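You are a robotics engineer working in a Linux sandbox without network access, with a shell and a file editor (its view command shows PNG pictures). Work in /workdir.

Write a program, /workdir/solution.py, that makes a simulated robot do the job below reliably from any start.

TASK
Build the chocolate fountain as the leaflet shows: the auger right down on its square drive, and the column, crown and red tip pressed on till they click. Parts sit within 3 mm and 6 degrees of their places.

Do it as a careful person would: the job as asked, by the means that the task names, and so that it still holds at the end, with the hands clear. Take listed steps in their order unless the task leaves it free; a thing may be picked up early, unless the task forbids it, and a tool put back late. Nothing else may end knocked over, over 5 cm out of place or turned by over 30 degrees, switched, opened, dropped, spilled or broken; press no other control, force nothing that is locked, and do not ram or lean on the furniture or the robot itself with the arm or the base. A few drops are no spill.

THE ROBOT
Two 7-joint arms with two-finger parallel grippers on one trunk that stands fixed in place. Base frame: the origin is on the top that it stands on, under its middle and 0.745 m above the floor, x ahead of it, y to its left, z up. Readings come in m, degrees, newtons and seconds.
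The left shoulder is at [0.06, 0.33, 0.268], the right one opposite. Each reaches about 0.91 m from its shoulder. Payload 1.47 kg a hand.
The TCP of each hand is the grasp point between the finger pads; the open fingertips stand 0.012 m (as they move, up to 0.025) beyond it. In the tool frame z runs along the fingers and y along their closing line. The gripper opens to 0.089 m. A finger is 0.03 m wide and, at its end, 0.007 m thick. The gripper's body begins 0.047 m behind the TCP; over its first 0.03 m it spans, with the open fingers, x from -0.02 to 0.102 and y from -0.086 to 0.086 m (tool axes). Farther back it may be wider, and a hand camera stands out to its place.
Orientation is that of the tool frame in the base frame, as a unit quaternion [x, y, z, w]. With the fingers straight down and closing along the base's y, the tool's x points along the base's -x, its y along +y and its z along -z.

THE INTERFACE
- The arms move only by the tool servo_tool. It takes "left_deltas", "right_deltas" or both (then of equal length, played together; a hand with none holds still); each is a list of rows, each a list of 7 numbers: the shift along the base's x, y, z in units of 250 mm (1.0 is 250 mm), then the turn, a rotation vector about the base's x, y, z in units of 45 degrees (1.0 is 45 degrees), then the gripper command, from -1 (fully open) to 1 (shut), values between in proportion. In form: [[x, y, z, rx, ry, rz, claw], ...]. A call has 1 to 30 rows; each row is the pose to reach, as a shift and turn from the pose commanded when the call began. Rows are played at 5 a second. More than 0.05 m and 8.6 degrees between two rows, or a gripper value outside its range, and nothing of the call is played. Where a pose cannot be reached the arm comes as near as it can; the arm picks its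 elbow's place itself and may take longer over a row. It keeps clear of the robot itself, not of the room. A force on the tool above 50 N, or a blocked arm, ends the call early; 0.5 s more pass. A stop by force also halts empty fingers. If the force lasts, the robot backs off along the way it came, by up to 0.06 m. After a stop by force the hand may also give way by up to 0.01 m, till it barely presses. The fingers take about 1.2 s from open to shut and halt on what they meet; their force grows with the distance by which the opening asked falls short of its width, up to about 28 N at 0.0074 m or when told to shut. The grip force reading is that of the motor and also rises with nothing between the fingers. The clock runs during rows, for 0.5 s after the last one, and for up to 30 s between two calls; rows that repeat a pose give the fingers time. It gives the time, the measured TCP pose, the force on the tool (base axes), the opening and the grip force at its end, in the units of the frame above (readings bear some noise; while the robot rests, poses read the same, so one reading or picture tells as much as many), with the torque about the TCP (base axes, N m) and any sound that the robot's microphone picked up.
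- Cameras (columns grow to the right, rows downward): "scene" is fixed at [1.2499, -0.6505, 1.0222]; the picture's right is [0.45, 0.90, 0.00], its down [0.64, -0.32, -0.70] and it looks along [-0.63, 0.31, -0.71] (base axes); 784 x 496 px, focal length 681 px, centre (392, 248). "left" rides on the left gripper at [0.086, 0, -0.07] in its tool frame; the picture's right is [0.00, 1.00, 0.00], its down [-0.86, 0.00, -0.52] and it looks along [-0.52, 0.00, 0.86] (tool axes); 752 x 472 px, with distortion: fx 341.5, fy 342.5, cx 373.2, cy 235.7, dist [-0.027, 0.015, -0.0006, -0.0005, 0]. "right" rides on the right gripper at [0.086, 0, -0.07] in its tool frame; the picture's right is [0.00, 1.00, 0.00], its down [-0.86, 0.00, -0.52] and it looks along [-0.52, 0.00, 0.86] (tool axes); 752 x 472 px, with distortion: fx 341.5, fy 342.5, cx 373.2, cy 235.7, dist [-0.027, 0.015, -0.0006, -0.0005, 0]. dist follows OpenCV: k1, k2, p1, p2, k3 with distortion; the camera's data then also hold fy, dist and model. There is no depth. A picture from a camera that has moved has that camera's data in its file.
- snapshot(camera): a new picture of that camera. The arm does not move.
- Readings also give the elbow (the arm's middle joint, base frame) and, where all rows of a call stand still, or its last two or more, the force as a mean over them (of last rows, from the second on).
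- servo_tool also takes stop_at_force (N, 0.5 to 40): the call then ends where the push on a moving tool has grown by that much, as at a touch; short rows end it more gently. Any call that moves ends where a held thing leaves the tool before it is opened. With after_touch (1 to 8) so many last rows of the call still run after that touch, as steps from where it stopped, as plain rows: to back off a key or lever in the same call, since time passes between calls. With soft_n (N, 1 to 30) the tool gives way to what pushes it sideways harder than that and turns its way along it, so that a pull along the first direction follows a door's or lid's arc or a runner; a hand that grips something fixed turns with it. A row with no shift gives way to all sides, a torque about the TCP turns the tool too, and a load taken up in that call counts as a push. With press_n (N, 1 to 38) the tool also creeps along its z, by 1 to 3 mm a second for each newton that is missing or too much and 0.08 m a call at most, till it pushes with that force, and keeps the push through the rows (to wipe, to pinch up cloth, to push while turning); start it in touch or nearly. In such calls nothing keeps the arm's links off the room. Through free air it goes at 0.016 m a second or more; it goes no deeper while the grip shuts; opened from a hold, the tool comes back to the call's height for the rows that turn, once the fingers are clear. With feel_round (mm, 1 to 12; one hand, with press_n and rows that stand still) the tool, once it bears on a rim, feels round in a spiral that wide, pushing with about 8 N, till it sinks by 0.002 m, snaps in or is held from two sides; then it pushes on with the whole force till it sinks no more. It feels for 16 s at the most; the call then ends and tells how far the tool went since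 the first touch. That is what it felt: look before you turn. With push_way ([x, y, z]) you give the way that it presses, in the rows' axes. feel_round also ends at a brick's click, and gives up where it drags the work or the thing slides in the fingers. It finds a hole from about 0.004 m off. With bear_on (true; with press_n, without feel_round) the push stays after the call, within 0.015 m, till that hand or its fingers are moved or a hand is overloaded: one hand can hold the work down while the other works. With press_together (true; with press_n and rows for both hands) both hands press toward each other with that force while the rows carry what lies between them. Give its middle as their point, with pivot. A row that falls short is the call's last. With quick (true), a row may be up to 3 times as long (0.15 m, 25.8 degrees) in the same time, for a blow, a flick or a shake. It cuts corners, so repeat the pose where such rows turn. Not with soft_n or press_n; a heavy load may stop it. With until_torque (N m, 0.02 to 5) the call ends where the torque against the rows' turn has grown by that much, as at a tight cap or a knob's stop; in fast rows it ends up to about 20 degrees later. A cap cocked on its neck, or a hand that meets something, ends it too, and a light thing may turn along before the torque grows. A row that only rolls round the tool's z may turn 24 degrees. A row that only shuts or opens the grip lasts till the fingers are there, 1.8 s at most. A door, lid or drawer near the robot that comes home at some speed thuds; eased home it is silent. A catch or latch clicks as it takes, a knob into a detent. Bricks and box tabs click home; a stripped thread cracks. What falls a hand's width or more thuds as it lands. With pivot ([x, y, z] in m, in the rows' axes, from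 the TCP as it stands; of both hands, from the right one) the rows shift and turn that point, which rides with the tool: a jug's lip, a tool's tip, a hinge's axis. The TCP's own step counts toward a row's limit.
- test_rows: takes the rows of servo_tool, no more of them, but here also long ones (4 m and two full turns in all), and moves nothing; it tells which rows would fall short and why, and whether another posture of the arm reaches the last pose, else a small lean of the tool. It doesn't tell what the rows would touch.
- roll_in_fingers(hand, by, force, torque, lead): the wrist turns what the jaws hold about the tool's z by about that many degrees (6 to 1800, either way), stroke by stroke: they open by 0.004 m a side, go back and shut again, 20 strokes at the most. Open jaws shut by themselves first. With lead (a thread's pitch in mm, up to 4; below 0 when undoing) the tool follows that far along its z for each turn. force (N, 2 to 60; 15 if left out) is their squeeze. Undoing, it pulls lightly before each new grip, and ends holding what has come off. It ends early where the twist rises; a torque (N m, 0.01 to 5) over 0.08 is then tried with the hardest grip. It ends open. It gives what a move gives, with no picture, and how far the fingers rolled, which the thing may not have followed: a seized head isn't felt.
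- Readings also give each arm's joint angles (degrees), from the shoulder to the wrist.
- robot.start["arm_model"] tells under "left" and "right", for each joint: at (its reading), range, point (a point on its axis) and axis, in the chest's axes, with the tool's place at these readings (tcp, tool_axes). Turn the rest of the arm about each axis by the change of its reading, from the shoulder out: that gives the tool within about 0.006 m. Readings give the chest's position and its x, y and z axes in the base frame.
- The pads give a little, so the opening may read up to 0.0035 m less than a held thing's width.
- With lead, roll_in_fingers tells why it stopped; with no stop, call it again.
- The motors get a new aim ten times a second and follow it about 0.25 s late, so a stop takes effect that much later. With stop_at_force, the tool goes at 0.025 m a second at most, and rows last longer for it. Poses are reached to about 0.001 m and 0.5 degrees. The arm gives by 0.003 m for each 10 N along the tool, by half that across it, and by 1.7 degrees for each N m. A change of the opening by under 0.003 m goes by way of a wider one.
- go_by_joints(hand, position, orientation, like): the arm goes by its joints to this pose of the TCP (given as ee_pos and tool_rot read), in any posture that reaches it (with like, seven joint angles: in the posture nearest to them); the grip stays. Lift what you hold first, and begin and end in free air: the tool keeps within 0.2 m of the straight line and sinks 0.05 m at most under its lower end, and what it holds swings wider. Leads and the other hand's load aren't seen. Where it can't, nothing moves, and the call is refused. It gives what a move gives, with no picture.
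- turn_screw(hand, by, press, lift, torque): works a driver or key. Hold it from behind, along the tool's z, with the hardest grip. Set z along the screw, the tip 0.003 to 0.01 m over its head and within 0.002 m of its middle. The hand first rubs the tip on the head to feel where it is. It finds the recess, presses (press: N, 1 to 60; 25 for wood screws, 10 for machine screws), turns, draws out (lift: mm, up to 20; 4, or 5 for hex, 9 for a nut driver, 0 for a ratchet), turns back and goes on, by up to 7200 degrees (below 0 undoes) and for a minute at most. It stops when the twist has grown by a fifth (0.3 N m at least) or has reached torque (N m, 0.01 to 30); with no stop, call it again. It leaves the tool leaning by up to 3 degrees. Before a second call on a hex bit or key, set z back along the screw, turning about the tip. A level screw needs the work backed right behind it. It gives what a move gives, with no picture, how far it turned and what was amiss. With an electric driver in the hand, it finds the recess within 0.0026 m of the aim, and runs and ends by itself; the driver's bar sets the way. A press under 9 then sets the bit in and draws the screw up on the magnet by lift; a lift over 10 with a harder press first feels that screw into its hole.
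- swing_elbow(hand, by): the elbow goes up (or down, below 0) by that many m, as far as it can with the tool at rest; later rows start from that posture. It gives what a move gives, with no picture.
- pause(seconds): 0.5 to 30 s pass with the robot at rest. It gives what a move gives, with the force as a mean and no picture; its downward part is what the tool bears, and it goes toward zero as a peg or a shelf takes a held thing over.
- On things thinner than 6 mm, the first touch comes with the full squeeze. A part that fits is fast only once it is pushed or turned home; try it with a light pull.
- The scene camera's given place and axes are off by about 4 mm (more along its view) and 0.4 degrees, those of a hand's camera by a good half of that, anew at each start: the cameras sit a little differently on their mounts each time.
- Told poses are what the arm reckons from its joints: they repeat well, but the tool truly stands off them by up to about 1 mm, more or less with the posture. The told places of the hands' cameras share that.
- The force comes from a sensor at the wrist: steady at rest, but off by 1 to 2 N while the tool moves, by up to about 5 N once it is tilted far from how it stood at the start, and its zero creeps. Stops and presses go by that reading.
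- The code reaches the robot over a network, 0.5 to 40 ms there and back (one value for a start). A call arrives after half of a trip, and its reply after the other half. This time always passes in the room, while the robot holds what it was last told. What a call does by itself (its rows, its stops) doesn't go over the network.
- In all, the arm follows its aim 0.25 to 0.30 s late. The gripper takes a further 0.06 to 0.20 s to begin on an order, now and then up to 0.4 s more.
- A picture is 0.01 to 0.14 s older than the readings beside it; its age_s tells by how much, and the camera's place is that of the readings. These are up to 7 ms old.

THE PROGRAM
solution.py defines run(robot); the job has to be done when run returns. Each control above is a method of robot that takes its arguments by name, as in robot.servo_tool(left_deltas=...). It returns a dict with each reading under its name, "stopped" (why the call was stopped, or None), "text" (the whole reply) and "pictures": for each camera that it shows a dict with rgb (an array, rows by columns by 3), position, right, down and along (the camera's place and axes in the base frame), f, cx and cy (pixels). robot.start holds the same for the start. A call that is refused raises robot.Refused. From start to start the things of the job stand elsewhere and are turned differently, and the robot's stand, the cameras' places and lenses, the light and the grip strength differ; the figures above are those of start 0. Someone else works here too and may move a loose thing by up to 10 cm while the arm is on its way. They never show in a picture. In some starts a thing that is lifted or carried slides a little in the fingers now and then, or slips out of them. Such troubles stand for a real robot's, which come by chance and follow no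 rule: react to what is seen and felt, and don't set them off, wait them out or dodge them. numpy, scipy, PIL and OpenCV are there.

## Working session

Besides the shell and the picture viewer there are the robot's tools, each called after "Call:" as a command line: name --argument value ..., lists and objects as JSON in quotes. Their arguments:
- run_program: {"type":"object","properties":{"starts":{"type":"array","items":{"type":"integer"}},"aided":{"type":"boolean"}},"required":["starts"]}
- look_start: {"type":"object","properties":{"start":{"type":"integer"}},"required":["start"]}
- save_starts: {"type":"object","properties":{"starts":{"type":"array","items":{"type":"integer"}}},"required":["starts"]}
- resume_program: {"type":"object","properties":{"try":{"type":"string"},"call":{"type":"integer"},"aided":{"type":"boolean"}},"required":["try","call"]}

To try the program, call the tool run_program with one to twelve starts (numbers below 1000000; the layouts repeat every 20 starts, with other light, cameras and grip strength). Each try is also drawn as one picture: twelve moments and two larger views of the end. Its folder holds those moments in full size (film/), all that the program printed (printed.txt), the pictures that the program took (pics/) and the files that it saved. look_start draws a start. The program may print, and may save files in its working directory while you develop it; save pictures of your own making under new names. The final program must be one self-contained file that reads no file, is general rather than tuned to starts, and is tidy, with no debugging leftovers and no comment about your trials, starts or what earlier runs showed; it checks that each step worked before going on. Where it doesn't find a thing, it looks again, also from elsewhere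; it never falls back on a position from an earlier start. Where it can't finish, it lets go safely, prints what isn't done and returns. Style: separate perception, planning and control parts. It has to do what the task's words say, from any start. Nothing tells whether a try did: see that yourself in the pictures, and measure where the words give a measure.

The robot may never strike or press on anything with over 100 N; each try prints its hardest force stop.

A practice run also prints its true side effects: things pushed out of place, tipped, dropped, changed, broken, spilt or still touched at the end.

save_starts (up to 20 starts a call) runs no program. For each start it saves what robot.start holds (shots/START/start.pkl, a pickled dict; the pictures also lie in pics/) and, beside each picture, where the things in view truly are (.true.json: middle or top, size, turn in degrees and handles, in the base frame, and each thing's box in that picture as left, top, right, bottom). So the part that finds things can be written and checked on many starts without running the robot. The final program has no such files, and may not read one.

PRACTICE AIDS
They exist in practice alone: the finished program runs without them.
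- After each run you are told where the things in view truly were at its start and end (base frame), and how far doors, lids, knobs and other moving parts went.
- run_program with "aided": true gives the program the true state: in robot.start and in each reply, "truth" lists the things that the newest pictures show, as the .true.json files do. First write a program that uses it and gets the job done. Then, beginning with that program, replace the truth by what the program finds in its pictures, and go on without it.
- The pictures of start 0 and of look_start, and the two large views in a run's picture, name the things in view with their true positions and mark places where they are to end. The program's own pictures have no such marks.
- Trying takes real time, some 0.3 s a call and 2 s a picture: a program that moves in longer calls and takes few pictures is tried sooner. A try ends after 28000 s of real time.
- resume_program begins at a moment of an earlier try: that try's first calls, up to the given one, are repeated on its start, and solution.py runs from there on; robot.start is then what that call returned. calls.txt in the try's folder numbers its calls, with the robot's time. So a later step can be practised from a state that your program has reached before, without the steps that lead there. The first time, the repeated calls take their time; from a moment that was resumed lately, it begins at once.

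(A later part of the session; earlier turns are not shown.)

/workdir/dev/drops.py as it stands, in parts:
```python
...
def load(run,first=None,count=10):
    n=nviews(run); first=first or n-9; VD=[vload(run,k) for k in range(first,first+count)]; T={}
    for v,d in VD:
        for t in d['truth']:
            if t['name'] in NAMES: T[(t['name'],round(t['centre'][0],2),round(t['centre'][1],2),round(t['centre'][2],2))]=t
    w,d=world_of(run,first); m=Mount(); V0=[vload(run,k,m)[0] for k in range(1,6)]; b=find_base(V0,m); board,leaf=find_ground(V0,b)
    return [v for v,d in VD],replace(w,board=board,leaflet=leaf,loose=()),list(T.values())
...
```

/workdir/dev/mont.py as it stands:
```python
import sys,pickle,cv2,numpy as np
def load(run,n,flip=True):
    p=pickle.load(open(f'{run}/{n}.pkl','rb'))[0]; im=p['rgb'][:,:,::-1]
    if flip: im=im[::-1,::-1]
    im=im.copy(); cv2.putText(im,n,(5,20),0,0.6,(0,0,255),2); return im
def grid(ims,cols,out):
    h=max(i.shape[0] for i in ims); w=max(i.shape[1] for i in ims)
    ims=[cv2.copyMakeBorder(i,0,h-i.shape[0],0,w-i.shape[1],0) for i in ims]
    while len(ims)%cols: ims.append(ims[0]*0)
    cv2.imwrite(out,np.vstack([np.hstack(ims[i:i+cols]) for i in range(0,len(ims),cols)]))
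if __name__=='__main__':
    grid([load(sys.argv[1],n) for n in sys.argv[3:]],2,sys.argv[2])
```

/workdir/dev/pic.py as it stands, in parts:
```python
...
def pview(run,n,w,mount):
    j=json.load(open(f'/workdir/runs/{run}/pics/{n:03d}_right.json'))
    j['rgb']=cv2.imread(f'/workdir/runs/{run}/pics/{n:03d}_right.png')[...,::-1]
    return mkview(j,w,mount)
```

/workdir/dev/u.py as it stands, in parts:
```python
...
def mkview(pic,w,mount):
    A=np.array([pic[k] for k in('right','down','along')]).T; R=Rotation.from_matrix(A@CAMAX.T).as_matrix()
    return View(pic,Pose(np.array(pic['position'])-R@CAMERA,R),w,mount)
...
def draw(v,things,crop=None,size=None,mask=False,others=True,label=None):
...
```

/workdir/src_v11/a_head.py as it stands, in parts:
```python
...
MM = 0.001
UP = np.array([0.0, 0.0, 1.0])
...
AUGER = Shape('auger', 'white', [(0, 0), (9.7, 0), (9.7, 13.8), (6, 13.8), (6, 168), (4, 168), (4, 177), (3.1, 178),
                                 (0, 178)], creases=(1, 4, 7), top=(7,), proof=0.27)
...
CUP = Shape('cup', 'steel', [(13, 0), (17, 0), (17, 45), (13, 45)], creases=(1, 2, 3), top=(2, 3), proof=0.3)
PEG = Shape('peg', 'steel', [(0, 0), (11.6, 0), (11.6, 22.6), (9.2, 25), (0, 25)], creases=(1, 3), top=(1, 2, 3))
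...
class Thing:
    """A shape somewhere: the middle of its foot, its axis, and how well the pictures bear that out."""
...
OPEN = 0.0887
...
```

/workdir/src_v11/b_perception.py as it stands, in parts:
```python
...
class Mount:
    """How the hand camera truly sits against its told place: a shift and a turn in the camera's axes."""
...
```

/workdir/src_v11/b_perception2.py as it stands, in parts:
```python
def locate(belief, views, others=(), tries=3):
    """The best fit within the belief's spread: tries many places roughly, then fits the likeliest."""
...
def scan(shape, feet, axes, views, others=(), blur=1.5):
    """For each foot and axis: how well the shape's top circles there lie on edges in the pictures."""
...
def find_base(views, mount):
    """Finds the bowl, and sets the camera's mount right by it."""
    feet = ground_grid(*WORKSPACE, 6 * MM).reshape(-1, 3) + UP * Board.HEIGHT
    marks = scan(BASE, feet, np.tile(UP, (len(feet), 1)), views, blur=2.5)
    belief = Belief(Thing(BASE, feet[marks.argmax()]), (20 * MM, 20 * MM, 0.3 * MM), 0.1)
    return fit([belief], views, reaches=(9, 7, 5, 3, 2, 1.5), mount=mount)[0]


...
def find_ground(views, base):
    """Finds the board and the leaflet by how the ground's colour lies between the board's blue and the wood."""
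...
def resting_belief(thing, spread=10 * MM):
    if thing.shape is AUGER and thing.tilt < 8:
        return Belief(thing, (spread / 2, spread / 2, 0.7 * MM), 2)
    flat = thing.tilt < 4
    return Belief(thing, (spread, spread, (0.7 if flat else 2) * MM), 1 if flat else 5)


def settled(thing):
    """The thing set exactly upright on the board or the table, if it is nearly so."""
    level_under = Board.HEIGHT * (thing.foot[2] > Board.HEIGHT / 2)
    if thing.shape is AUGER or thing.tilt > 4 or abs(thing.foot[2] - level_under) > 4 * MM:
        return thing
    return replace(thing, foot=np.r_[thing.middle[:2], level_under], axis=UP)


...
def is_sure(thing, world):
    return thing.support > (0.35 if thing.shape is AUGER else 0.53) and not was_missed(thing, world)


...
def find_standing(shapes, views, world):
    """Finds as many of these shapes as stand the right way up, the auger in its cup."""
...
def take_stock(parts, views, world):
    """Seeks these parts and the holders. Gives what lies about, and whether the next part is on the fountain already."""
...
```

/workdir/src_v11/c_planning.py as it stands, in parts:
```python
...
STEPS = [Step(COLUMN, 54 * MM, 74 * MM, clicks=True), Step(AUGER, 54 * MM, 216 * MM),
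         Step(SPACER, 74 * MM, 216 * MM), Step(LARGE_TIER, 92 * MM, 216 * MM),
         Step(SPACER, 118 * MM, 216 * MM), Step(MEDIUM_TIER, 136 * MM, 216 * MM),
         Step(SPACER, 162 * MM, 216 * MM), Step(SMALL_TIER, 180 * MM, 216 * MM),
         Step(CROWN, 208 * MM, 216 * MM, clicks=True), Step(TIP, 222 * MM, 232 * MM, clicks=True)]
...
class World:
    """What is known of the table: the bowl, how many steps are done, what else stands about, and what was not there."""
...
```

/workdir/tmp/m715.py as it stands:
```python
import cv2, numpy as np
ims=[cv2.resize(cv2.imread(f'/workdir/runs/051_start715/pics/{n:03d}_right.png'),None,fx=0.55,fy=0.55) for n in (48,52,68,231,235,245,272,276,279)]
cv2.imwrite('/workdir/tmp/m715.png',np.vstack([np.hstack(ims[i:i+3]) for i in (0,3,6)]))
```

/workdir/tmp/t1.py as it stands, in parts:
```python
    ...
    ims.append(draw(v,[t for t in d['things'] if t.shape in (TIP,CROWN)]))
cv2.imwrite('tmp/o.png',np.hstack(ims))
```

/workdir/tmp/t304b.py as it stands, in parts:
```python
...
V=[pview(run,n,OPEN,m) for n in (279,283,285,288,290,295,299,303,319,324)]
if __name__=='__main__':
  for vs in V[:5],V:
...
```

```bash
cd /workdir; cat src/b_perception2.py
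```

```text
def locate(belief, views, others=(), tries=3):
    """The best fit within the belief's spread: tries many places roughly, then fits the likeliest."""
    thing, count = belief.thing, 2500
    draws = np.random.default_rng(0).normal(size=(count, 5)) * np.linspace(0, 1.6, count)[:, None]
    shifts = (draws[:, :3] * belief.spread) @ belief.axes.T
    turns = turn(np.radians(belief.tilt) * draws[:, 3:] @ across(thing.axis))
    marks, weight = np.zeros(count), 6
    for view in views:
        points, _, normals, weights, flight = contour(thing, view, others)
        some = slice(None, None, len(points) // 90 + 1)
        moved = (points[some] - thing.middle) @ turns.transpose(0, 2, 1) + (thing.middle + shifts)[:, None]
        climbs = np.arange(-0.5, 0.5, 0.1) * FLIGHT_PITCH if flight.any() else [0]
        marks += np.max([view.agreement(view.project(moved + np.outer(climb * flight[some], thing.axis)), normals[some], 1.5)
                         @ weights[some] for climb in climbs], 0)
        weight += weights[some].sum()
    marks = marks / weight - 0.005 * (draws ** 2).sum(1)
    pixel = min(length(view.at - thing.middle) / view.focal[0] for view in views)
    found = []
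    for k in peaks(marks, shifts, 3 * pixel, tries):
        axis = turns[k] @ thing.axis
        start = Thing(thing.shape, thing.middle + shifts[k] - axis * thing.shape.height / 2, axis)
        found += fit([belief], views, others, reaches=(4, 3, 2, 1.5), start=[start])
    return max(found, key=lambda other: other.support)


def peaks(marks, places, apart, count):
    """The indices of the best marks whose places lie apart."""
    marks, best = marks.copy(), []
    while len(best) < count and np.isfinite(marks).any():
        best.append(int(marks.argmax()))
        marks[np.linalg.norm(places - places[best[-1]], axis=1) < apart] = -np.inf
    return best


def colour_of(thing, views, others=()):
    """The median colour of the thing's visible faces."""
    section, axes = thing.shape.section, np.array([*across(thing.axis), thing.axis])
    angles = np.linspace(0, 2 * np.pi, 12, endpoint=False)
    points = thing.foot + np.array([(r * np.cos(a), r * np.sin(a), z) for a in angles
                                    for r, z in (section[1:] + section[:-1]) / 2]) @ axes
    colours = [np.zeros((0, 3))]
    for view in views:
        pixels = view.project(points)
        seen = view.shows(points, pixels)
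        for other in (thing, *others):
            seen &= ~hidden_by(other, points, view.at)
        colours.append(view.rgb[view.index(pixels[seen])])
    colours = np.vstack(colours)
    return np.median(colours, 0) if len(colours) else np.ones(3)


def ground_grid(low, high, step):
    x, y = np.meshgrid(np.arange(low[0], high[0], step), np.arange(low[1], high[1], step))
    return np.dstack([x, y, 0 * x])


WORKSPACE = np.array([[0.08, -0.45], [1.0, 0.07]])
CELL = 2 * MM
FALLEN = 34


class Board:
    """The blue board on the table."""
    HEIGHT = 10 * MM

    def __init__(self, centre, heading, size):
        self.centre, self.half = np.r_[centre, 0.0], np.array(size) / 2
        self.axes = np.array([level(heading), level(heading + 90)])

    def beyond(self, points):
        """How far the points lie outside of the board's outline (below 0 within it), and which way is out."""
        local = (points - self.centre) @ self.axes.T
        over = np.abs(local) - self.half
        out = np.where(over.max(-1, keepdims=True) > 0, np.maximum(over, 0), over >= over.max(-1, keepdims=True))
        distance = np.linalg.norm(np.maximum(over, 0), axis=-1) + np.minimum(over.max(-1), 0)
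        return distance, unit(out * np.sign(local)) @ self.axes

    def above(self, points):
        """How far the points are from the board and the table."""
        beyond, over = self.beyond(points)[0], points[..., 2] - self.HEIGHT
        return np.minimum(np.where(beyond > 0, np.hypot(beyond, np.maximum(over, 0)), over), points[..., 2])

    def rim(self):
        """Points along its upper and its lower edge."""
        points = self.centre + along_outline(self.half * [(1, 1), (1, -1), (-1, -1), (-1, 1)], MM) @ self.axes
        return np.vstack([points, points + self.HEIGHT * UP])

    def resting(self, shape, places):
        """The feet and axes with which the shape may rest at these places: flat, or leaning on the edge."""
        (beyond, out), radius, doubt = self.beyond(places), shape.foot_radius, 4 * MM
        feet = np.vstack([places[beyond < doubt] + UP * self.HEIGHT, places[beyond > radius - doubt]])
        axes = np.tile(UP, (len(feet), 1))
        if radius > 0.4 * shape.height + self.HEIGHT:
            leans = (beyond > -doubt) & (beyond < radius + doubt)
            sine = self.HEIGHT / (radius + 1.05 * beyond[leans, None].clip(0, radius))
            feet = np.vstack([feet, places[leans] + UP * radius * sine])
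            axes = np.vstack([axes, out[leans] * sine + UP * np.sqrt(1 - sine ** 2)])
        return feet, axes


def scan(shape, feet, axes, views, others=(), blur=1.5):
    """For each foot and axis: how well the shape's top circles there lie on edges in the pictures."""
    angles = np.linspace(0, 2 * np.pi, 18, endpoint=False)[:, None]
    marks, weights = np.zeros(len(feet)), np.full(len(feet), 0.5)
    alive = np.arange(len(feet))
    for done, (r, z) in enumerate(shape.top[::-1]):
        first, second = across(axes[alive])
        centres = feet[alive] + z * axes[alive]
        points = np.float32(centres[:, None] + r * (first[:, None] * np.cos(angles) + second[:, None] * np.sin(angles)))
        for view in views:
            pixels = view.project(points)
            seen = view.shows(points, pixels)
            for other in others:
                seen &= ~hidden_by(other, centres, view.at)[:, None]
            normals = unit(np.roll(pixels, 1, 1) - np.roll(pixels, -1, 1))[..., ::-1] * [1, -1]
            marks[alive] += (view.agreement(pixels, normals, blur) * seen).mean(1)
            weights[alive] += seen.mean(1)
        alive = np.argsort(-marks / weights)[:max(len(feet) // 10, 500)] if not done else alive
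    return np.where(np.isin(np.arange(len(feet)), alive), marks / weights, -1.0)


def warmth_map(places, views, base):
    """How red against blue the ground looks at these places in each view; nan where it doesn't show."""
    layers = []
    for view in views:
        points = places.reshape(-1, 3)
        pixels = view.project(points)
        red, _, blue = view.rgb[view.index(pixels)].T
        seen = view.shows(points, pixels) & ~hidden_by(base, points, view.at)
        layers.append(np.where(seen, (red - blue) / (red + blue + 10), np.nan).reshape(places.shape[:2]))
    return np.array(layers)


def find_base(views, mount):
    """Finds the bowl, and sets the camera's mount right by it."""
    feet = ground_grid(*WORKSPACE, 6 * MM).reshape(-1, 3) + UP * Board.HEIGHT
    marks = scan(BASE, feet, np.tile(UP, (len(feet), 1)), views, blur=2.5)
    belief = Belief(Thing(BASE, feet[marks.argmax()]), (20 * MM, 20 * MM, 0.3 * MM), 0.1)
    return fit([belief], views, reaches=(9, 7, 5, 3, 2, 1.5), mount=mount)[0]


class Leaflet:
    """The leaflet on its easel, given by the middle and the heading of its bottom edge."""
    WIDTH, DEPTH, HEIGHT, LEAN = 0.42, 0.2, 0.27, np.radians(26)

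    def __init__(self, front, heading):
        self.front, self.axes = np.r_[front, 0.0], np.array([level(heading), level(heading + 90), UP])

    def face(self):
        """Points all over its face."""
        along, up = np.mgrid[-self.WIDTH / 2:self.WIDTH / 2:20j, -0.005:self.HEIGHT:20j].reshape(2, -1)
        return self.front + np.c_[along, up * np.tan(self.LEAN), up] @ self.axes

    def beyond(self, points):
        along, back, up = np.moveaxis((points - self.front) @ self.axes.T, -1, 0)
        return np.max([np.abs(along) - self.WIDTH / 2, up * np.sin(self.LEAN) - back * np.cos(self.LEAN),
                       back - self.DEPTH, up - self.HEIGHT], 0)


def find_board(places, blue, base):
    """The rectangle round the blue patch on which the bowl stands."""
    from_base = np.linalg.norm(places[..., :2] - base.foot[:2], axis=2)
    mask = cv2.morphologyEx(np.uint8(blue | (from_base < BASE.radius)), cv2.MORPH_OPEN, np.ones((9, 9)))
    labels = cv2.connectedComponents(mask)[1]
    patch = places[labels == labels.flat[from_base.argmin()]]
    heading = cv2.minAreaRect(np.float32(patch[:, :2]))[2]
    axes = np.array([level(heading), level(heading + 90)])
    local, sides = patch @ axes.T, []
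    for k in (0, 1):
        strip = np.round(local[:, 1 - k] / 0.01)
        ends = np.array([(local[strip == s, k].min(), local[strip == s, k].max()) for s in np.unique(strip)])
        sides.append((np.percentile(ends[:, 0], 30) - CELL, np.percentile(ends[:, 1], 70) + CELL))
    return Board((np.mean(sides, 1) @ axes)[:2], heading, np.ptp(sides, axis=1))


def find_leaflet(places, covered, board):
    """The edge of the leaflet's width behind the board where the wood ends."""
    behind = (board.beyond(places)[0] > 0) & (places[..., 1] > board.centre[1])
    cover = np.float32(np.where(behind, binary_fill_holes(covered & behind) - 0.5, 0))
    offsets, best = ground_grid((-0.28, -0.12), (0.28, 0.12), CELL), []
    for heading in np.arange(-20, 20.1, 0.5):
        along, back = offsets @ level(heading), offsets @ level(heading + 90)
        near = (np.abs(along) < Leaflet.WIDTH / 2 + 0.06) & (back > -0.016) & (back < 0.03)
        pattern = near * np.where((np.abs(along) < Leaflet.WIDTH / 2) & (back > 0), 1, -1)
        match = cv2.filter2D(cover, -1, np.float32(pattern), borderType=cv2.BORDER_CONSTANT)
        best.append((match.max(), heading, match.argmax()))
    _, heading, cell = max(best)
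    return Leaflet(places.reshape(-1, 3)[cell, :2], heading)


def find_ground(views, base):
    """Finds the board and the leaflet by how the ground's colour lies between the board's blue and the wood."""
    places = ground_grid((0.0, -0.55), (1.15, 0.2), CELL)
    warmth = np.sort(warmth_map(places + UP * Board.HEIGHT, views, base), 0)
    on_board = np.take_along_axis(warmth, np.maximum(np.isfinite(warmth).sum(0) - 1, 0)[None] // 2, 0)[0]
    on_table = np.fmax.reduce(warmth_map(places + UP * 4 * MM, views, base))
    from_base = np.linalg.norm(places[..., :2] - base.foot[:2], axis=2)
    blue, wood = np.nanpercentile(on_board[from_base < 0.16], 35), np.nanpercentile(on_board[from_base < 0.45], 85)
    board = find_board(places, on_board < blue + 0.2 * (wood - blue), base)
    return board, find_leaflet(places, on_table < blue + 0.6 * (wood - blue), board)


def apart(a, b):
    """The level distance between two things' middles."""
    return length((a.middle - b.middle)[:2])


def overlap(a, b):
    return apart(a, b) < a.shape.foot_radius + b.shape.foot_radius - 5 * MM


REDNESS = {'steel': (0, 1.35), 'white': (0, 1.35), 'brown': (1.12, 9), 'copper': (1.4, 9), 'red': (2.2, 99)}


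def auger_in(cup, views, others):
    return locate(Belief(Thing(AUGER, cup.foot), (1.5 * MM, 1.5 * MM, 1 * MM), 2), views, [*others, cup])


def convincing(thing, views, others=()):
    """Whether the edges and the colour are those of such a thing."""
    if thing.support < thing.shape.proof:
        return False
    if thing.shape is CUP:
        return auger_in(thing, views, others).support > AUGER.proof
    red, green, _ = colour_of(thing, views, others)
    low, high = REDNESS[thing.shape.colour]
    return low < red / max(green, 1) < high


def resting_belief(thing, spread=10 * MM):
    if thing.shape is AUGER and thing.tilt < 8:
        return Belief(thing, (spread / 2, spread / 2, 0.7 * MM), 2)
    flat = thing.tilt < 4
    return Belief(thing, (spread, spread, (0.7 if flat else 2) * MM), 1 if flat else 5)


def settled(thing):
    """The thing set exactly upright on the board or the table, if it is nearly so."""
    level_under = Board.HEIGHT * (thing.foot[2] > Board.HEIGHT / 2)
    if thing.shape is AUGER or thing.tilt > 4 or abs(thing.foot[2] - level_under) > 4 * MM:
        return thing
    return replace(thing, foot=np.r_[thing.middle[:2], level_under], axis=UP)


def hole_mark(tip, view):
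    """Above 0 if the tip's hole shows dark where it should, below 0 if it doesn't, and 0 if it faces away."""
    ring = level(np.arange(0, 360, 30))[:, :2] @ across(tip.axis)
    hole, face = (np.median(view.rgb[view.index(view.project(tip.foot + r * ring))][:, 0]) for r in (2 * MM, 6.6 * MM))
    return max(unit(tip.foot - view.at) @ tip.axis - 0.2, 0) * np.clip(0.65 - hole / (face + 1), -0.3, 0.3)


def find_near(thing, spread, view, others):
    """Where a loose part lies, given about where. A tip that has fallen may turn out to lie the other way round."""
    seen = locate(resting_belief(thing, spread), [view], others)
    if thing.shape is not TIP or thing.tilt == 0:
        return seen
    upturned = locate(resting_belief(thing.upturned(), spread), [view], others)
    return upturned if upturned.support + hole_mark(upturned, view) > seen.support + hole_mark(seen, view) + 0.05 else seen


def calibrate(things, views, mount):
    """Fits the things and the camera's mount together; the known heights of flat things fix the distances."""
    things = [settled(thing) for thing in things]
    beliefs = [Belief(thing, (5 * MM, 5 * MM, 0.2 * MM), 0.2) if thing.tilt == 0 else resting_belief(thing)
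               for thing in things]
    return [settled(thing) for thing in fit(beliefs, views, reaches=(3, 2, 1.5), mount=mount)]


def centred(held):
    """A part (in the tool's frame) as the closing fingers leave it: midway between them and square to them."""
    at_pads, axis = held.point(-held.foot @ held.axis) * [1, 0, 1], unit(held.axis * [1, 0, 1])
    return replace(held, foot=at_pads + (held.foot @ held.axis) * axis, axis=axis)


def find_near_in_hand(held, view, others):
    """Where a part sits between the fingers (in the tool's frame), given where it sat before.

    It counts as slid between the pads, or turned about the line through them, only if it shows clearly better so.
    """
    was, line, grip_height = held.outward(view.tool), view.tool.axes[:, 1], 10 * MM - held.foot @ held.axis
    pads, whole = was.point(grip_height), max(contour(was, view, others).weights.sum(), 20)
    sight = unit(pads - view.at)
    axes = np.array([sight, line, np.cross(sight, line)]).T
    shifts = np.mgrid[-4:4.1:1.33, -1.8:1.9:0.6, -5:5.1:0.5].reshape(3, -1).T * MM @ axes.T

    def unlikelihood(shift, angle):
        return 0.006 * (np.linalg.norm(shift, axis=-1) / MM + angle)

    def mark(seen):
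        moved = unlikelihood(seen.point(grip_height) - pads, angle_between(seen.axis, was.axis))
        return closeness(seen, view, others) / whole - moved

    offers = []
    for angle in np.arange(-15, 15.1, 1.5):
        turned = was.turned(turn(np.radians(angle) * line), pads)
        points, _, normals, weights, _ = contour(turned, view, others)
        some = slice(None, None, len(points) // 100 + 1)
< truncated lines 299-377 >
...thing, contours = Thing(shape, -UP * shape.height / 2), []
    for elevation in np.radians(np.linspace(-89.9, 89.9, 46)):
        eye = 0.4 * np.array([np.cos(elevation), 0, np.sin(elevation)])
        points, tangents = outline(shape, eye[0], eye[2] + shape.height / 2, 2 * MM)
        seen = np.flatnonzero(~hidden_by(thing, points + thing.foot, eye))
        points, tangents = points[seen] + thing.foot, tangents[seen]
        flat = np.cross(points, unit(eye))
        weights = np.cumsum(1 / np.exp(-cdist(flat, flat, 'sqeuclidean') / (3 * MM) ** 2).sum(1))
        some = np.searchsorted(weights, (np.arange(count) + 0.5) / count * weights[-1])
        contours.append(np.vstack([points[some], points[some] + 0.5 * MM * tangents[some]]))
    return np.float32(contours)


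def free_depths(view, world):
    """For each pixel, how far the view is free of known things; 0 on their edges, the board's, the leaflet and the fingers."""
    depths = np.full(view.fingers.shape, 9, np.float32)
    for thing in world.things:
        points = skin_points(thing, 1.5 * MM, int(4000 * thing.shape.radius))
        np.minimum.at(depths, view.index(view.project(points)), np.float32((points - view.at) @ view.axes[:, 2]))
    depths = cv2.morphologyEx(depths, cv2.MORPH_OPEN, np.ones((3, 3))) + 6 * MM
    for thing in world.things:
        for pixel in contour(thing, view, [other for other in world.things if other is not thing]).pixels:
            cv2.circle(depths, tuple(np.int32(pixel + 0.5).tolist()), 2, 0, -1)
    leaflet, edges = np.zeros((2, *depths.shape), np.uint8)
    face, rim = (np.int32(view.project(points[(points - view.at) @ view.axes[:, 2] > 0.02]))
                 for points in (world.leaflet.face(), world.board.rim()))
    if len(face):
        cv2.fillConvexPoly(leaflet, cv2.convexHull(face), 1)
    edges[view.index(rim)] = 1
    background = (cv2.dilate(leaflet, np.ones((11, 11))) | cv2.dilate(edges, np.ones((5, 5)))) > 0
    depths[view.fingers | background & (depths > 9)] = 0
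    depths[:4] = depths[-4:] = depths[:, :4] = depths[:, -4:] = 0
    return depths


def colour_map(shape, view):
    """For each pixel, how much round about it has the shape's colour, from 0 to 1."""
    (low, high), (red, green, blue) = REDNESS[shape.colour], np.moveaxis(view.rgb, 2, 0) + 1
    fits = (low * green < red) & (red < high * green)
    if shape.colour == 'brown':
        fits &= green < 0.6 * np.median(green[~view.fingers])
    if shape.colour == 'steel':
        fits &= red < 1.4 * blue
    return (2.5 * cv2.GaussianBlur(np.float32(fits), (0, 0), 2)).clip(0, 1)


def rough_marks(shape, middles, axes, views, maps, blur):
    """For each of many middles and axes: how well the shape's contour there lies on edges that nothing else explains."""
    marks, weights = np.zeros(len(middles)), np.full(len(middles), 0.8)
    for view, (free, coloured) in zip(views, maps):
        centres = view.project(middles)
        shown = np.flatnonzero(((centres > -30) & (centres < view.size + 30)).all(1))
        for some in np.array_split(shown, len(shown) // 2000 + 1):
            toward, axis = unit(view.at - middles[some]), axes[some]
            sine = (toward * axis).sum(1).clip(-1, 1)
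            second = unit(np.cross(axis, toward))
            frames = np.float32(np.stack([np.cross(second, axis), second, axis], 1) @ view.axes)
            local = far_contours(shape)[np.int32(np.degrees(np.arcsin(sine)) / 4 + 23)] @ frames
            local += np.float32((middles[some] - view.at) @ view.axes)[:, None]
            pixels, further = np.split(local[..., :2] / local[..., 2:] * np.float32(view.focal) + np.float32(view.centre), 2, 1)
            seen = local[:, :pixels.shape[1], 2] < free[view.index(pixels)]
            normals = unit(further - pixels)[..., ::-1] * np.float32([1, -1])
            marks[some] += ((view.agreement(pixels, normals, blur) + 0.4 * (coloured[view.index(pixels)] - 1)) * seen).mean(1)
            weights[some] += seen.mean(1)
    return marks / weights


def resting_heights(shape, middles, axes, world, on_things):
    """How high the shape's middle is when it is let down on the ground, or also on the things that stand there."""
    low, cell = WORKSPACE[0] - 0.1, 4 * MM
    ground = Board.HEIGHT * (world.board.beyond(ground_grid(low, WORKSPACE[1] + 0.1, cell))[0] < 0).T

    def cells(points):
        return tuple(np.moveaxis(np.int32((points[..., :2] - low) / cell + 0.5).clip(0, np.array(ground.shape) - 1), -1, 0))

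    heights = np.array([ground, ground])
    for thing in world.things:
        skin = skin_points(thing, 3 * MM, int(2500 * thing.shape.radius))
        np.maximum.at(heights[1], cells(skin), skin[:, 2] * (thing.foot[2] < 0.03))
    skin, found = skin_points(Thing(shape, -UP * shape.height / 2), 0.04, 8), []
    for some in np.array_split(np.arange(len(middles)), len(middles) // 2000 + 1):
        points = middles[some, None] + skin @ np.stack([*across(axes[some]), axes[some]], 1)
        found.append((heights[(np.int32(on_things[some, None]), *cells(points))] - points[..., 2]).max(1))
    return np.concatenate(found)


def throws(shape, world, random, count=300000):
    """Random middles and axes with which a dropped shape may lie: in the open, at a thing, or up the fountain."""
    in_open, up_high = np.arange(count) < 0.4 * count, np.arange(count) > 0.92 * count
    places = np.array([thing.middle * [1, 1, 0] for thing in world.things])
    reach = np.array([(thing.shape.radius + np.hypot(shape.radius, shape.height / 2)) * (thing.foot[2] < 0.03)
                      for thing in world.things])
    near = random.choice(len(places), count, p=reach ** 3 / (reach ** 3).sum()) * ~up_high
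    out = np.where(up_high, 0.03 * random.random(count) ** 2, reach[near] * np.sqrt(random.random(count)))
    middles = places[near] + level(random.uniform(0, 360, count)) * out[:, None]
    middles[in_open, :2] = random.uniform(*WORKSPACE, (in_open.sum(), 2))
    tilts = np.pi * np.where(in_open | (random.random(count) < 0.4), random.choice([0, 0.5, 0.5, 0.5, 1], count),
                             random.random(count) ** 2)
    axes = level(random.uniform(0, 360, count)) * np.sin(tilts)[:, None] + UP * np.cos(tilts)[:, None]
    middles[:, 2] = resting_heights(shape, middles, axes, world, random.random(count) < 0.7)
    middles[up_high, 2] = random.uniform(0.06, 0.25, up_high.sum()) + shape.height / 2
    free = (distance_from(world.things, middles) > 4 * MM) & (world.leaflet.beyond(middles) > 0)
    return middles[free], axes[free]


def at_rest(thing, world, doubt):
    """Whether the thing touches the ground or another thing, and sinks into neither."""
    skin = skin_points(thing, 4 * MM, 24)
    to_things = distance_from(world.things, skin)
    return abs(min(world.board.above(skin).min(), to_things.min())) < doubt and (to_things < 1.5 * MM).mean() < 0.5


def likely_lies(shape, views, world):
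    """How the shape may lie, anywhere and anyhow: the best of many random tries climb to where they fit."""
    random, brood = np.random.default_rng(len(views)), 14
    maps = [(free_depths(view, world), colour_map(shape, view)) for view in views]
    middles, axes = throws(shape, world, random)
    marks = rough_marks(shape, middles, axes, views, maps, 2.5)
    for keep, step, blur in ((3000, 4, 2.5), (1500, 3, 2.5), (800, 2.5, 1.5), (500, 2, 1.5), (400, 1.5, 1.5), (300, 1, 1.0)):
        best = peaks_by_place(marks, middles, keep)
        draws = random.normal(size=(2, len(best), brood, 3)) * np.linspace(0, step * MM, brood)[:, None]
        middles = (middles[best, None] + draws[0]).reshape(-1, 3)
        axes = unit(axes[best, None] + draws[1] / max(shape.radius, shape.height / 2)).reshape(-1, 3)
        marks = rough_marks(shape, middles, axes, views, maps, blur)
        best = marks.reshape(-1, brood).argmax(1) + brood * np.arange(len(best))
        middles, axes, marks = middles[best], axes[best], marks[best]
    starts = [Thing(shape, middles[k] - axes[k] * shape.height / 2, axes[k])
              for k in peaks(marks, middles + axes * 0.01, 5 * MM, 40)]
    found = [fit([Belief(way_up, (5 * MM,) * 3, 10)], views, world.things, reaches=(4, 3, 2, 1.5))[0]
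             for start in [start for start in starts if at_rest(start, world, 9 * MM)][:6]
             for way_up in (start, start.upturned())]
    return [(thing, rough_marks(shape, thing.middle[None], thing.axis[None], views, maps, 1.0)[0]) for thing in found]


def peaks_by_place(marks, places, count):
    """The indices of the best marks, of which no more than a fifth lie in the same 4 cm square."""
    order = np.argsort(-marks)[:20 * count]
    squares = np.int32(places[order, :2] // 0.04) @ [1000, 1]
    grouped = np.argsort(squares, kind='stable')
    rank = np.arange(len(order)) - np.searchsorted(squares[grouped], squares[grouped])
    return order[np.sort(grouped[rank < count // 5])[:count]]


def streak_map(view):
    """For each pixel, how much it looks like a part of something slim and white, from 0 to 1."""
    white = cv2.GaussianBlur(view.rgb.min(2), (0, 0), 1.2) + 10
    around = cv2.morphologyEx(white, cv2.MORPH_OPEN, cv2.getStructuringElement(cv2.MORPH_ELLIPSE, (31, 31)))
    return cv2.GaussianBlur((4 * (0.95 - around / white)).clip(0, 1), (0, 0), 1.5)


def streakiness(points, views, maps):
    """For each row of points: how slim and white they look in the views that show them."""
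    marks, weights = 0.0, 1.0
    for view, (free, streaks) in zip(views, maps):
        index = view.index(view.project(points))
        seen = np.abs((points - view.at) @ view.axes[:, 2] - 0.02 - free[index] / 2) < free[index] / 2
        marks, weights = marks + (streaks[index] * seen).mean(-1), weights + seen.mean(-1)
    return marks / weights


def likely_augers(views, world):
    """How the auger may lie or stand: lines through slim white places, of which the best climb to where they fit."""
    random, maps = np.random.default_rng(0), [(free_depths(view, world), streak_map(view)) for view in views]
    shaft = np.linspace(-0.47, 0.47, 14)[:, None] * AUGER.height

    def judge(middles, axes):
        points = middles[..., None, :] + shaft * axes[..., None, :]
        gap = np.minimum(world.board.above(points), distance_from(world.things, points)).min(-1)
        return streakiness(points, views, maps) - 10 * (np.abs(gap - 8 * MM) - 8 * MM).clip(0)

    places = (ground_grid(*WORKSPACE, 6 * MM).reshape(-1, 1, 3) + np.arange(0.012, 0.32, 0.006)[:, None] * UP).reshape(-1, 3)
    places = places[world.distance(places, []) > 0.02]
    places = places[np.argsort(-streakiness(places[:, None], views, maps))[:2000]]
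    pairs = np.argwhere(np.abs(cdist(places, places) - 0.08) < 0.04)
    first, second = places[pairs[random.integers(len(pairs), size=60000)].T]
    axes = unit(second - first)
    middles = (first + second) / 2 + axes * random.uniform(-0.05, 0.05, (len(axes), 1))
    best = peaks(judge(middles, axes), middles, 0.02, 12)
    middles, axes = middles[best], axes[best]
    for step in (4, 3, 2, 1.5, 1, 1):
        draws = random.normal(size=(3, len(best), 200, 3)) * np.linspace(0, step * MM, 200)[:, None]
        middles = middles[:, None] + draws[0] + 4 * draws[1, ..., :1] * axes[:, None]
        axes = unit(axes[:, None] + draws[2] / 0.06)
        picks = np.arange(len(best)), judge(middles, axes).argmax(1)
        middles, axes = middles[picks], axes[picks]
    starts = [Thing(AUGER, middles[k] + way * (slide - AUGER.height / 2), way)
              for k in peaks(judge(middles, axes), middles, 0.02, 2) for way in (axes[k], -axes[k])
              for slide in np.arange(-20, 21, 10) * MM]
    found = [locate(Belief(start, (3 * MM,) * 3, 2), views, world.things) for start in starts]
    return [(thing, judge(thing.middle, thing.axis)) for thing in found]


def was_missed(thing, world):
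    """Whether the hand has been to this place before, and a close look didn't bear the thing out."""
    return any(other.shape is thing.shape and length(other.middle - thing.middle) < 12 * MM
               and angle_between(other.axis, thing.axis) < 10 for other in world.missed)


def find_fallen(shape, views, world):
    """Seeks a shape that has been dropped."""
    offers = likely_augers(views, world) if shape is AUGER else likely_lies(shape, views, world)
    found = [(thing.support + mark - 0.2 * was_missed(thing, world), thing) for thing, mark in offers
             if mark > 0.25 and thing.support + mark > 0.8 and at_rest(thing, world, 5 * MM)
             and convincing(thing, views, world.things)]
    return max(found, key=lambda offer: offer[0], default=(0, None))[1]


def is_sure(thing, world):
    return thing.support > (0.35 if thing.shape is AUGER else 0.53) and not was_missed(thing, world)


def still_missing(shapes, things):
    shapes = list(shapes)
    for thing in things:
        if thing.shape in shapes:
            shapes.remove(thing.shape)
    return shapes


def find_on_fountain(seated, views, others, proof):
    """Whether the part shows at its seat, or just above it."""
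    seen = locate(Belief(seated, (1 * MM, 1 * MM, 3 * MM), 0.5), views, others)
    return seen.support > proof and apart(seen, seated) < 4 * MM and -4 * MM < seen.foot[2] - seated.foot[2] < 11 * MM


def find_standing(shapes, views, world):
    """Finds as many of these shapes as stand the right way up, the auger in its cup."""
    found = find_things([shape for shape in shapes if shape is not AUGER], views, world.board, world.things)
    around = [*world.things, *found]
    augers = [auger_in(cup, views, [thing for thing in around if thing is not cup])
              for cup in around if cup.shape is CUP and AUGER in shapes]
    return found + [auger for auger in augers if auger.support > AUGER.proof]


def take_stock(parts, views, world):
    """Seeks these parts and the holders. Gives what lies about, and whether the next part is on the fountain already."""
    standing = find_standing(parts + still_missing([CUP, PEG], world.fixed), views, world)
    found = [thing for thing in standing if is_sure(thing, world) or thing.shape not in parts]
    missing, seated = still_missing(parts, found), world.seated(STEPS[world.done])
    in_place = seated.shape in missing and find_on_fountain(seated, views, world.things, 0.3 if seated.shape is AUGER else 0.45)
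    if in_place:
        missing.remove(seated.shape)
        world = replace(world, done=world.done + 1)
    for shape in sorted(missing, key=lambda shape: -shape.radius * shape.height):
        doubtful = [thing for thing in standing if thing.shape is shape and not any(overlap(thing, other) for other in found)]
        fallen = find_fallen(shape, views, replace(world, loose=tuple(found)))
        if fallen and all(fallen.support > thing.support + 0.04 or was_missed(thing, world) for thing in doubtful):
            found.append(fallen)
        else:
            found += doubtful[:1]
    return found, in_place
```

```bash
cd /workdir; cat runs/051_start715/pics/004_right.json | head -40; cat > tmp/s715.py <<'E'
import sys; sys.path.insert(0,'dev')
from u import *
def pic(run,n,w,mount):
    j=json.load(open(f'/workdir/runs/{run}/pics/{n:03d}_right.json')); j['rgb']=cv2.imread(f'/workdir/runs/{run}/pics/{n:03d}_right.png')[...,::-1].copy()
    return mkview(j,w,mount)
if __name__=='__main__':
    m=Mount(); views=[pic('051_start715',n,OPEN,m) for n in (4,11,13,17,19)]
    base=find_base(views,m); w=World(*find_ground(views,base)); w=replace(w,base=settled(base))
    parts=[s.shape for s in STEPS]
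    found,inp=take_stock(parts,views,w)
    for t in found: print(t.shape.name,t.foot*1e3,round(t.tilt,1),round(t.support,2),is_sure(t,w))
E
python3 tmp/s715.py
```

```text
{"position": [0.6416, -0.1303, 0.399], "right": [-0.0014, -1.0, 0.0005], "down": [-0.9446, 0.0016, 0.3284], "along": [-0.3284, -0.0, -0.9446], "f": 341.5, "cx": 373.2, "cy": 235.7, "fy": 342.5, "dist": [-0.027, 0.015, -0.0006, -0.0005, 0], "model": "radial", "age_s": 0.026}crown [ 693.29 -257.74    9.07] 0.5 0.85 True
spacer [ 398.29 -329.09    9.5 ] 0.4 0.8 True
spacer [824.76 -99.52   8.74] 0.5 0.77 True
column [ 297.03 -218.91    9.52] 0.0 0.75 True
spacer [ 220.37 -263.31    5.87] 18.1 0.79 True
medium tier [667.44 -80.75   9.26] 0.2 0.71 True
large tier [ 431.24 -100.99    9.41] 0.2 0.68 True
red tip [ 557.31 -106.89    9.63] 0.1 0.64 True
peg [ 341.21 -306.25    9.68] 0.5 0.58 True
small tier [ 230.8  -127.94    9.5 ] 17.5 0.65 True
auger [773.79 -82.96  12.93] 2.6 0.41 True
```

```bash
cd /workdir; sed -n 296,380p src/b_perception2.py
```

```text
        turned = was.turned(turn(np.radians(angle) * line), pads)
        points, _, normals, weights, _ = contour(turned, view, others)
        some = slice(None, None, len(points) // 100 + 1)
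        marks = (view.agreement(view.project(points[some] + shifts[:, None]), normals[some], 1.0) - CHANCE) @ weights[some]
        marks = marks * some.step / whole - unlikelihood(shifts, abs(angle))
        offers.append((marks.max() + (angle == 0), turned.shifted(shifts[marks.argmax()])))
    starts = [thing for _, thing in sorted(offers, key=lambda offer: -offer[0])[:6]]
    slid = max((fit([Belief(start, (1 * MM,) * 3, 0.7)], [view], others, (2.5, 1.5, 1.5))[0] for start in starts), key=mark)
    as_it_was = Belief(was, (1 * MM, 1 * MM, 0.35 * MM), 0.4, np.array([np.cross(was.axis, line), line, was.axis]).T)
    same = max((fit([as_it_was], [view], others, (2.5, 1.5, 1.5), [start])[0] for start in (was, starts[0])), key=mark)
    return (slid if mark(slid) > mark(same) + 0.03 else same).inward(view.tool)


def find_in_hand(held, view, others):
    """Where a part sits between the fingers. If it shows poorly where it was, it is sought further round about."""
    seen = find_near_in_hand(held, view, others)
    if seen.support > held.shape.proof + 0.08:
        return seen
    pads = held.point(10 * MM - held.foot @ held.axis)
    starts = [held.shifted(9 * MM * np.array(way)) for way in ((1, 0, 0), (-1, 0, 0), (0, 0, 1), (0, 0, -1))]
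    starts += [held.turned(turn([0, np.radians(angle), 0]), pads) for angle in (-25, 25)]
    further = max((find_near_in_hand(start, view, others) for start in starts), key=lambda thing: thing.support)
    return further if further.support > seen.support + 0.12 else seen


def find_fountain(parts, view, others):
    """How far the fountain's top shows away from where it was thought to be, and how well it shows.

    Lower parts count only as far as the upper ones show too little.
    """
    rigid = sorted((part for part in parts if part.shape is not AUGER), key=lambda part: -part.point(part.shape.height)[2])
    shown = [contour(part, view, [*(other for other in parts if other is not part), *others]).weights.sum() for part in rigid]
    used = [part for part, before in zip(rigid, np.cumsum([0, *shown])) if before < 45]
    if sum(shown) < 10:
        return np.zeros(3), 1.0
    lead, spread = used[np.argmax(shown[:len(used)])], np.array([3, 3, 0.7]) * MM
    rough = locate(Belief(lead, spread, 0.1), [view], [*others, *(part for part in parts if part is not lead)])
    beliefs = [Belief(part, spread * np.sqrt(len(used)), 0.1) for part in used]
    fine = fit(beliefs, [view], [*others, *(part for part in parts if part not in used)], reaches=(2, 1.5, 1.5),
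               start=[part.shifted(rough.middle - lead.middle) for part in used], as_one=True)
    return fine[0].middle - used[0].middle, rough.support


def candidates(shape, views, board, others, region, count):
    """Fits of the shape at the likeliest free places where it may rest within the region."""
    places = ground_grid(*region, 3 * MM).reshape(-1, 3)
    for other in others:
        if other.foot[2] < 0.05:
            gap = shape.foot_radius + other.shape.foot_radius - 5 * MM
            places = places[np.linalg.norm((places - other.middle)[:, :2], axis=1) > gap]
    feet, axes = board.resting(shape, places)
    marks = scan(shape, feet, axes, views, [other for other in others if other.shape.height > 0.04])
    found = []
    for k in peaks(marks, feet, 8 * MM, count):
        found += fit([resting_belief(Thing(shape, feet[k], axes[k]))], views, others, reaches=(3, 2, 1.5))
    return found


def find_things(shapes, views, board, others, region=WORKSPACE):
    """Finds as many of these shapes as show. The surest claim their places first; the rest are sought anew."""
    found, missing = [], list(shapes)
    for _ in range(3):
        known = [*others, *found]
        offers = [thing for shape in dict.fromkeys(missing)
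                  for thing in candidates(shape, views, board, known, region, 3 + 3 * missing.count(shape))]
        for thing in sorted(offers, key=lambda offer: -offer.support):
            around = [*others, *found]
            if thing.shape not in missing or thing.support < 0.25 or any(overlap(thing, other) for other in found):
                continue
            thing = max(thing, locate(resting_belief(thing, 4 * MM), views, around), key=lambda fitted: fitted.support)
            if thing.tilt < FALLEN and convincing(thing, views, around) and not any(overlap(thing, t) for t in found):
                found.append(thing)
                missing.remove(thing.shape)
        if not missing or len(known) == len(others) + len(found):
            break
    return found


@lru_cache(maxsize=None)
def far_contours(shape, count=28):
    """For eyes 4 degrees apart, from below to above: as many points of the shape's contour, and their tangents."""
    thing, contours = Thing(shape, -UP * shape.height / 2), []
    for elevation in np.radians(np.linspace(-89.9, 89.9, 46)):
        eye = 0.4 * np.array([np.cos(elevation), 0, np.sin(elevation)])
        points, tangents = outline(shape, eye[0], eye[2] + shape.height / 2, 2 * MM)
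```

```bash
cd /workdir; cat > tmp/s715b.py <<'E'
from s715 import *
m=Mount(); views=[pic('051_start715',n,OPEN,m) for n in (4,11,13,17,19)]
base=find_base(views,m); w=World(*find_ground(views,base)); w=replace(w,base=settled(base))
oc=fount.candidates
def c(shape,*a):
    r=oc(shape,*a)
    if shape is CUP:
        for t in r: print('  cand',t.foot*1e3,round(t.tilt,1),round(t.support,2))
    return r
fount.candidates=c
oa=fount.auger_in
def a(cup,v,o):
    r=oa(cup,v,o); print('  auger in',cup.foot*1e3,round(cup.support,2),'->',r.foot*1e3,round(r.tilt,1),round(r.support,2)); return r
fount.auger_in=a
parts=[s.shape for s in STEPS]
found=find_standing(parts+[CUP,PEG],views,w)
cup=locate(resting_belief(Thing(CUP,np.array([.771,-.086,.01])),4*MM),views,[w.base,*found]); print('true cup',cup.foot*1e3,cup.support)
au=oa(cup,views,[w.base,*found]); print(au.support)
feet=np.array([[.771,-.086,.01]]); print(scan(CUP,feet,np.array([UP]),views,[w.base]))
cv2.imwrite('tmp/o.png',np.hstack([draw(v,[cup,au,*found],crop=Thing(AUGER,cup.foot),size=300) for v in views]))
E
cd /workdir; PYTHONPATH=tmp python3 tmp/s715b.py
```

```text
Traceback (most recent call last):
  File "/workdir/tmp/s715b.py", line 1, in <module>
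    from s715 import *
  File "/workdir/tmp/s715.py", line 2, in <module>
    from u import *
  File "/workdir/dev/u.py", line 3, in <module>
    from mont import grid
  File "/workdir/dev/mont.py", line 1, in <module>
    import sys,pickle,cv2,numpy as np
ModuleNotFoundError: No module named 'cv2'
```

```bash
cd /workdir; python3 tmp/s715b.py
```

```text
  cand [656.18  33.    -0.01] 0.6 0.42
  cand [ 418.04 -335.1     9.48] 0.7 0.27
  cand [661.06  39.69   0.03] 1.2 0.38
  cand [649.93  38.88   0.17] 0.7 0.32
  cand [650.    26.76  -0.03] 0.2 0.25
  cand [991.99  48.66   0.03] 0.1 0.12
  auger in [653.9   37.29  -0.33] 0.43 -> [659.73  34.26   0.81] 4.4 0.11
  auger in [660.5   36.5    0.36] 0.42 -> [660.91  34.36   0.42] 1.7 0.07
  auger in [653.7   37.32   0.77] 0.43 -> [659.49  32.51   1.39] 4.6 0.11
  auger in [653.9   33.51  -0.56] 0.42 -> [657.01  31.6   -0.28] 3.5 0.09
  cand [656.18  33.    -0.01] 0.6 0.42
  cand [661.06  39.69   0.03] 1.2 0.38
  cand [649.93  38.88   0.17] 0.7 0.32
  cand [650.    26.76  -0.03] 0.2 0.25
  cand [991.99  48.66   0.03] 0.1 0.12
  cand [991.05  28.13  -0.08] 0.1 0.1
  auger in [653.9   37.29  -0.33] 0.43 -> [659.73  34.26   0.81] 4.4 0.11
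  auger in [660.5   36.5    0.36] 0.42 -> [660.91  34.36   0.42] 1.7 0.07
  auger in [653.7   37.32   0.77] 0.43 -> [659.49  32.51   1.39] 4.6 0.11
  auger in [653.9   33.51  -0.56] 0.42 -> [657.01  31.6   -0.28] 3.5 0.09
true cup [770.9  -86.77   9.88] 0.4718804471787785
0.5518170607515638
[0.3]
```

```bash
cd /workdir; nproc; sed -n 205,264p runs/052_start715/log.txt | grep -v "follow<\|LOOK.*survey\|mind_elbow" | cut -c1-210; grep -n "find_things\|candidates(" src/*.py dev/*.py | cut -c1-170
```

```text
2
254.0 #138    on fountain medium tier True
256.1 #139 move<come_out<put_on [ 534.8 -249.5  300.1] [-45.1  42.1  -0. ] F [-0.3  0.4  0.1] w52.0 q    
262.4 #142 HOVER take k 0 merit 0.97 slack 2.3
262.4 #143 LOOK 29 sight<take
262.4 #143    locate find_near<sight<take spacer@[820.8 -95.4   9.9] t0.3 s0.65 moved [-3.7  4.7 -0.1] 0.3deg
264.2 #144 move<take [814.  -93.2 100.8] [-14.5  42.   -0.3] F [0.2 0.2 0. ] w62.0 q    
267.3 #145 feel<take [813.4 -93.7  41.7] [-14.9  42.    0.3] F [0.1 0.4 0.2] w62.0 q    
267.3 #146 LOOK 30 sight<take
268.9 #147 set_opening<take [814.3 -96.8  42. ] [-15.2  41.9   0.2] F [ 1.3 -2.6  0.3] w0.0 q    
270.4 #148 set_opening<check_grip<take [813.1 -93.3  42.2] [-15.1  41.9   0.3] F [ 0.   0.5 -0.2] w52.0 q    
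270.4 #148 SETBACK the spacer is not in the fingers
271.8 #149 move<come_out<start_afresh [813.2 -93.5 101.1] [-15.1  41.9   0.3] F [0.1 0.3 0.1] w52.0 q    
299.4 #170 SURVEY mount [-1.1  0.8  0.6] [ 0.3 -0.4  0.1] done 6
299.4 #170     base@[ 541.3 -255.9   10. ] t0.0 s0.56
299.4 #170     crown@[ 693.4 -257.9   10. ] t0.0 s0.82
299.4 #170     spacer@[ 774.5 -157.3   10. ] t0.0 s0.62
299.4 #170     red tip@[ 557.4 -106.9   10. ] t0.0 s0.65
299.4 #170     small tier@[ 230.6 -127.8    9.4] t17.5 s0.66
299.4 #170     peg@[ 340.9 -306.    10. ] t0.0 s0.59
299.4 #170     cup@[771.4 -86.4  10. ] t0.0 s0.55
321.2 #174 HOVER take k 0 merit 0.72 slack 1.6
321.2 #175 LOOK 36 sight<take
321.2 #175    locate find_near<sight<take spacer@[ 774.6 -156.8    9.6] t0.4 s0.79 moved [ 0.1  0.5 -0.4] 0.4deg
323.1 #176 move<take [ 770.6 -149.9  101.7] [-59.8  41.8  -0.2] F [ 0.   0.2 -0.1] w62.0 q    
326.2 #177 feel<take [ 771.4 -151.    41.9] [-60.1  42.2   0.4] F [0.  0.2 0.1] w62.0 q    
326.2 #178 LOOK 37 sight<take
326.2 #178    locate find_near<sight<take spacer@[ 774.4 -156.7    9.8] t0.1 s0.78 moved [-0.2 -0.  -0.2] 0.1deg
327.7 #179 set_opening<take [ 771.3 -151.    42.1] [-60.1  42.2   0.4] F [0.1 0.3 0.1] w41.6 q    
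329.0 #180 move<come_out<take [ 771.2 -150.7  101. ] [-60.1  42.2   0.4] F [0.  0.1 0.2] w41.6 q   foot[ 774.6 -156.2   68.9]  
src/b_perception2.py:339:def candidates(shape, views, board, others, region, count):
src/b_perception2.py:354:def find_things(shapes, views, board, others, region=WORKSPACE):
src/b_perception2.py:360:                  for thing in candidates(shape, views, board, known, region, 3 + 3 * missing.count(shape))]
src/b_perception2.py:604:    found = find_things([shape for shape in shapes if shape is not AUGER], views, world.board, world.things)
dev/drops.py:15:    up=[t for t in find_things(want,V,w.board,w.things) if is_sure(t)]; out.append('%s done %d views %d'%(run,w.done,nv))
```

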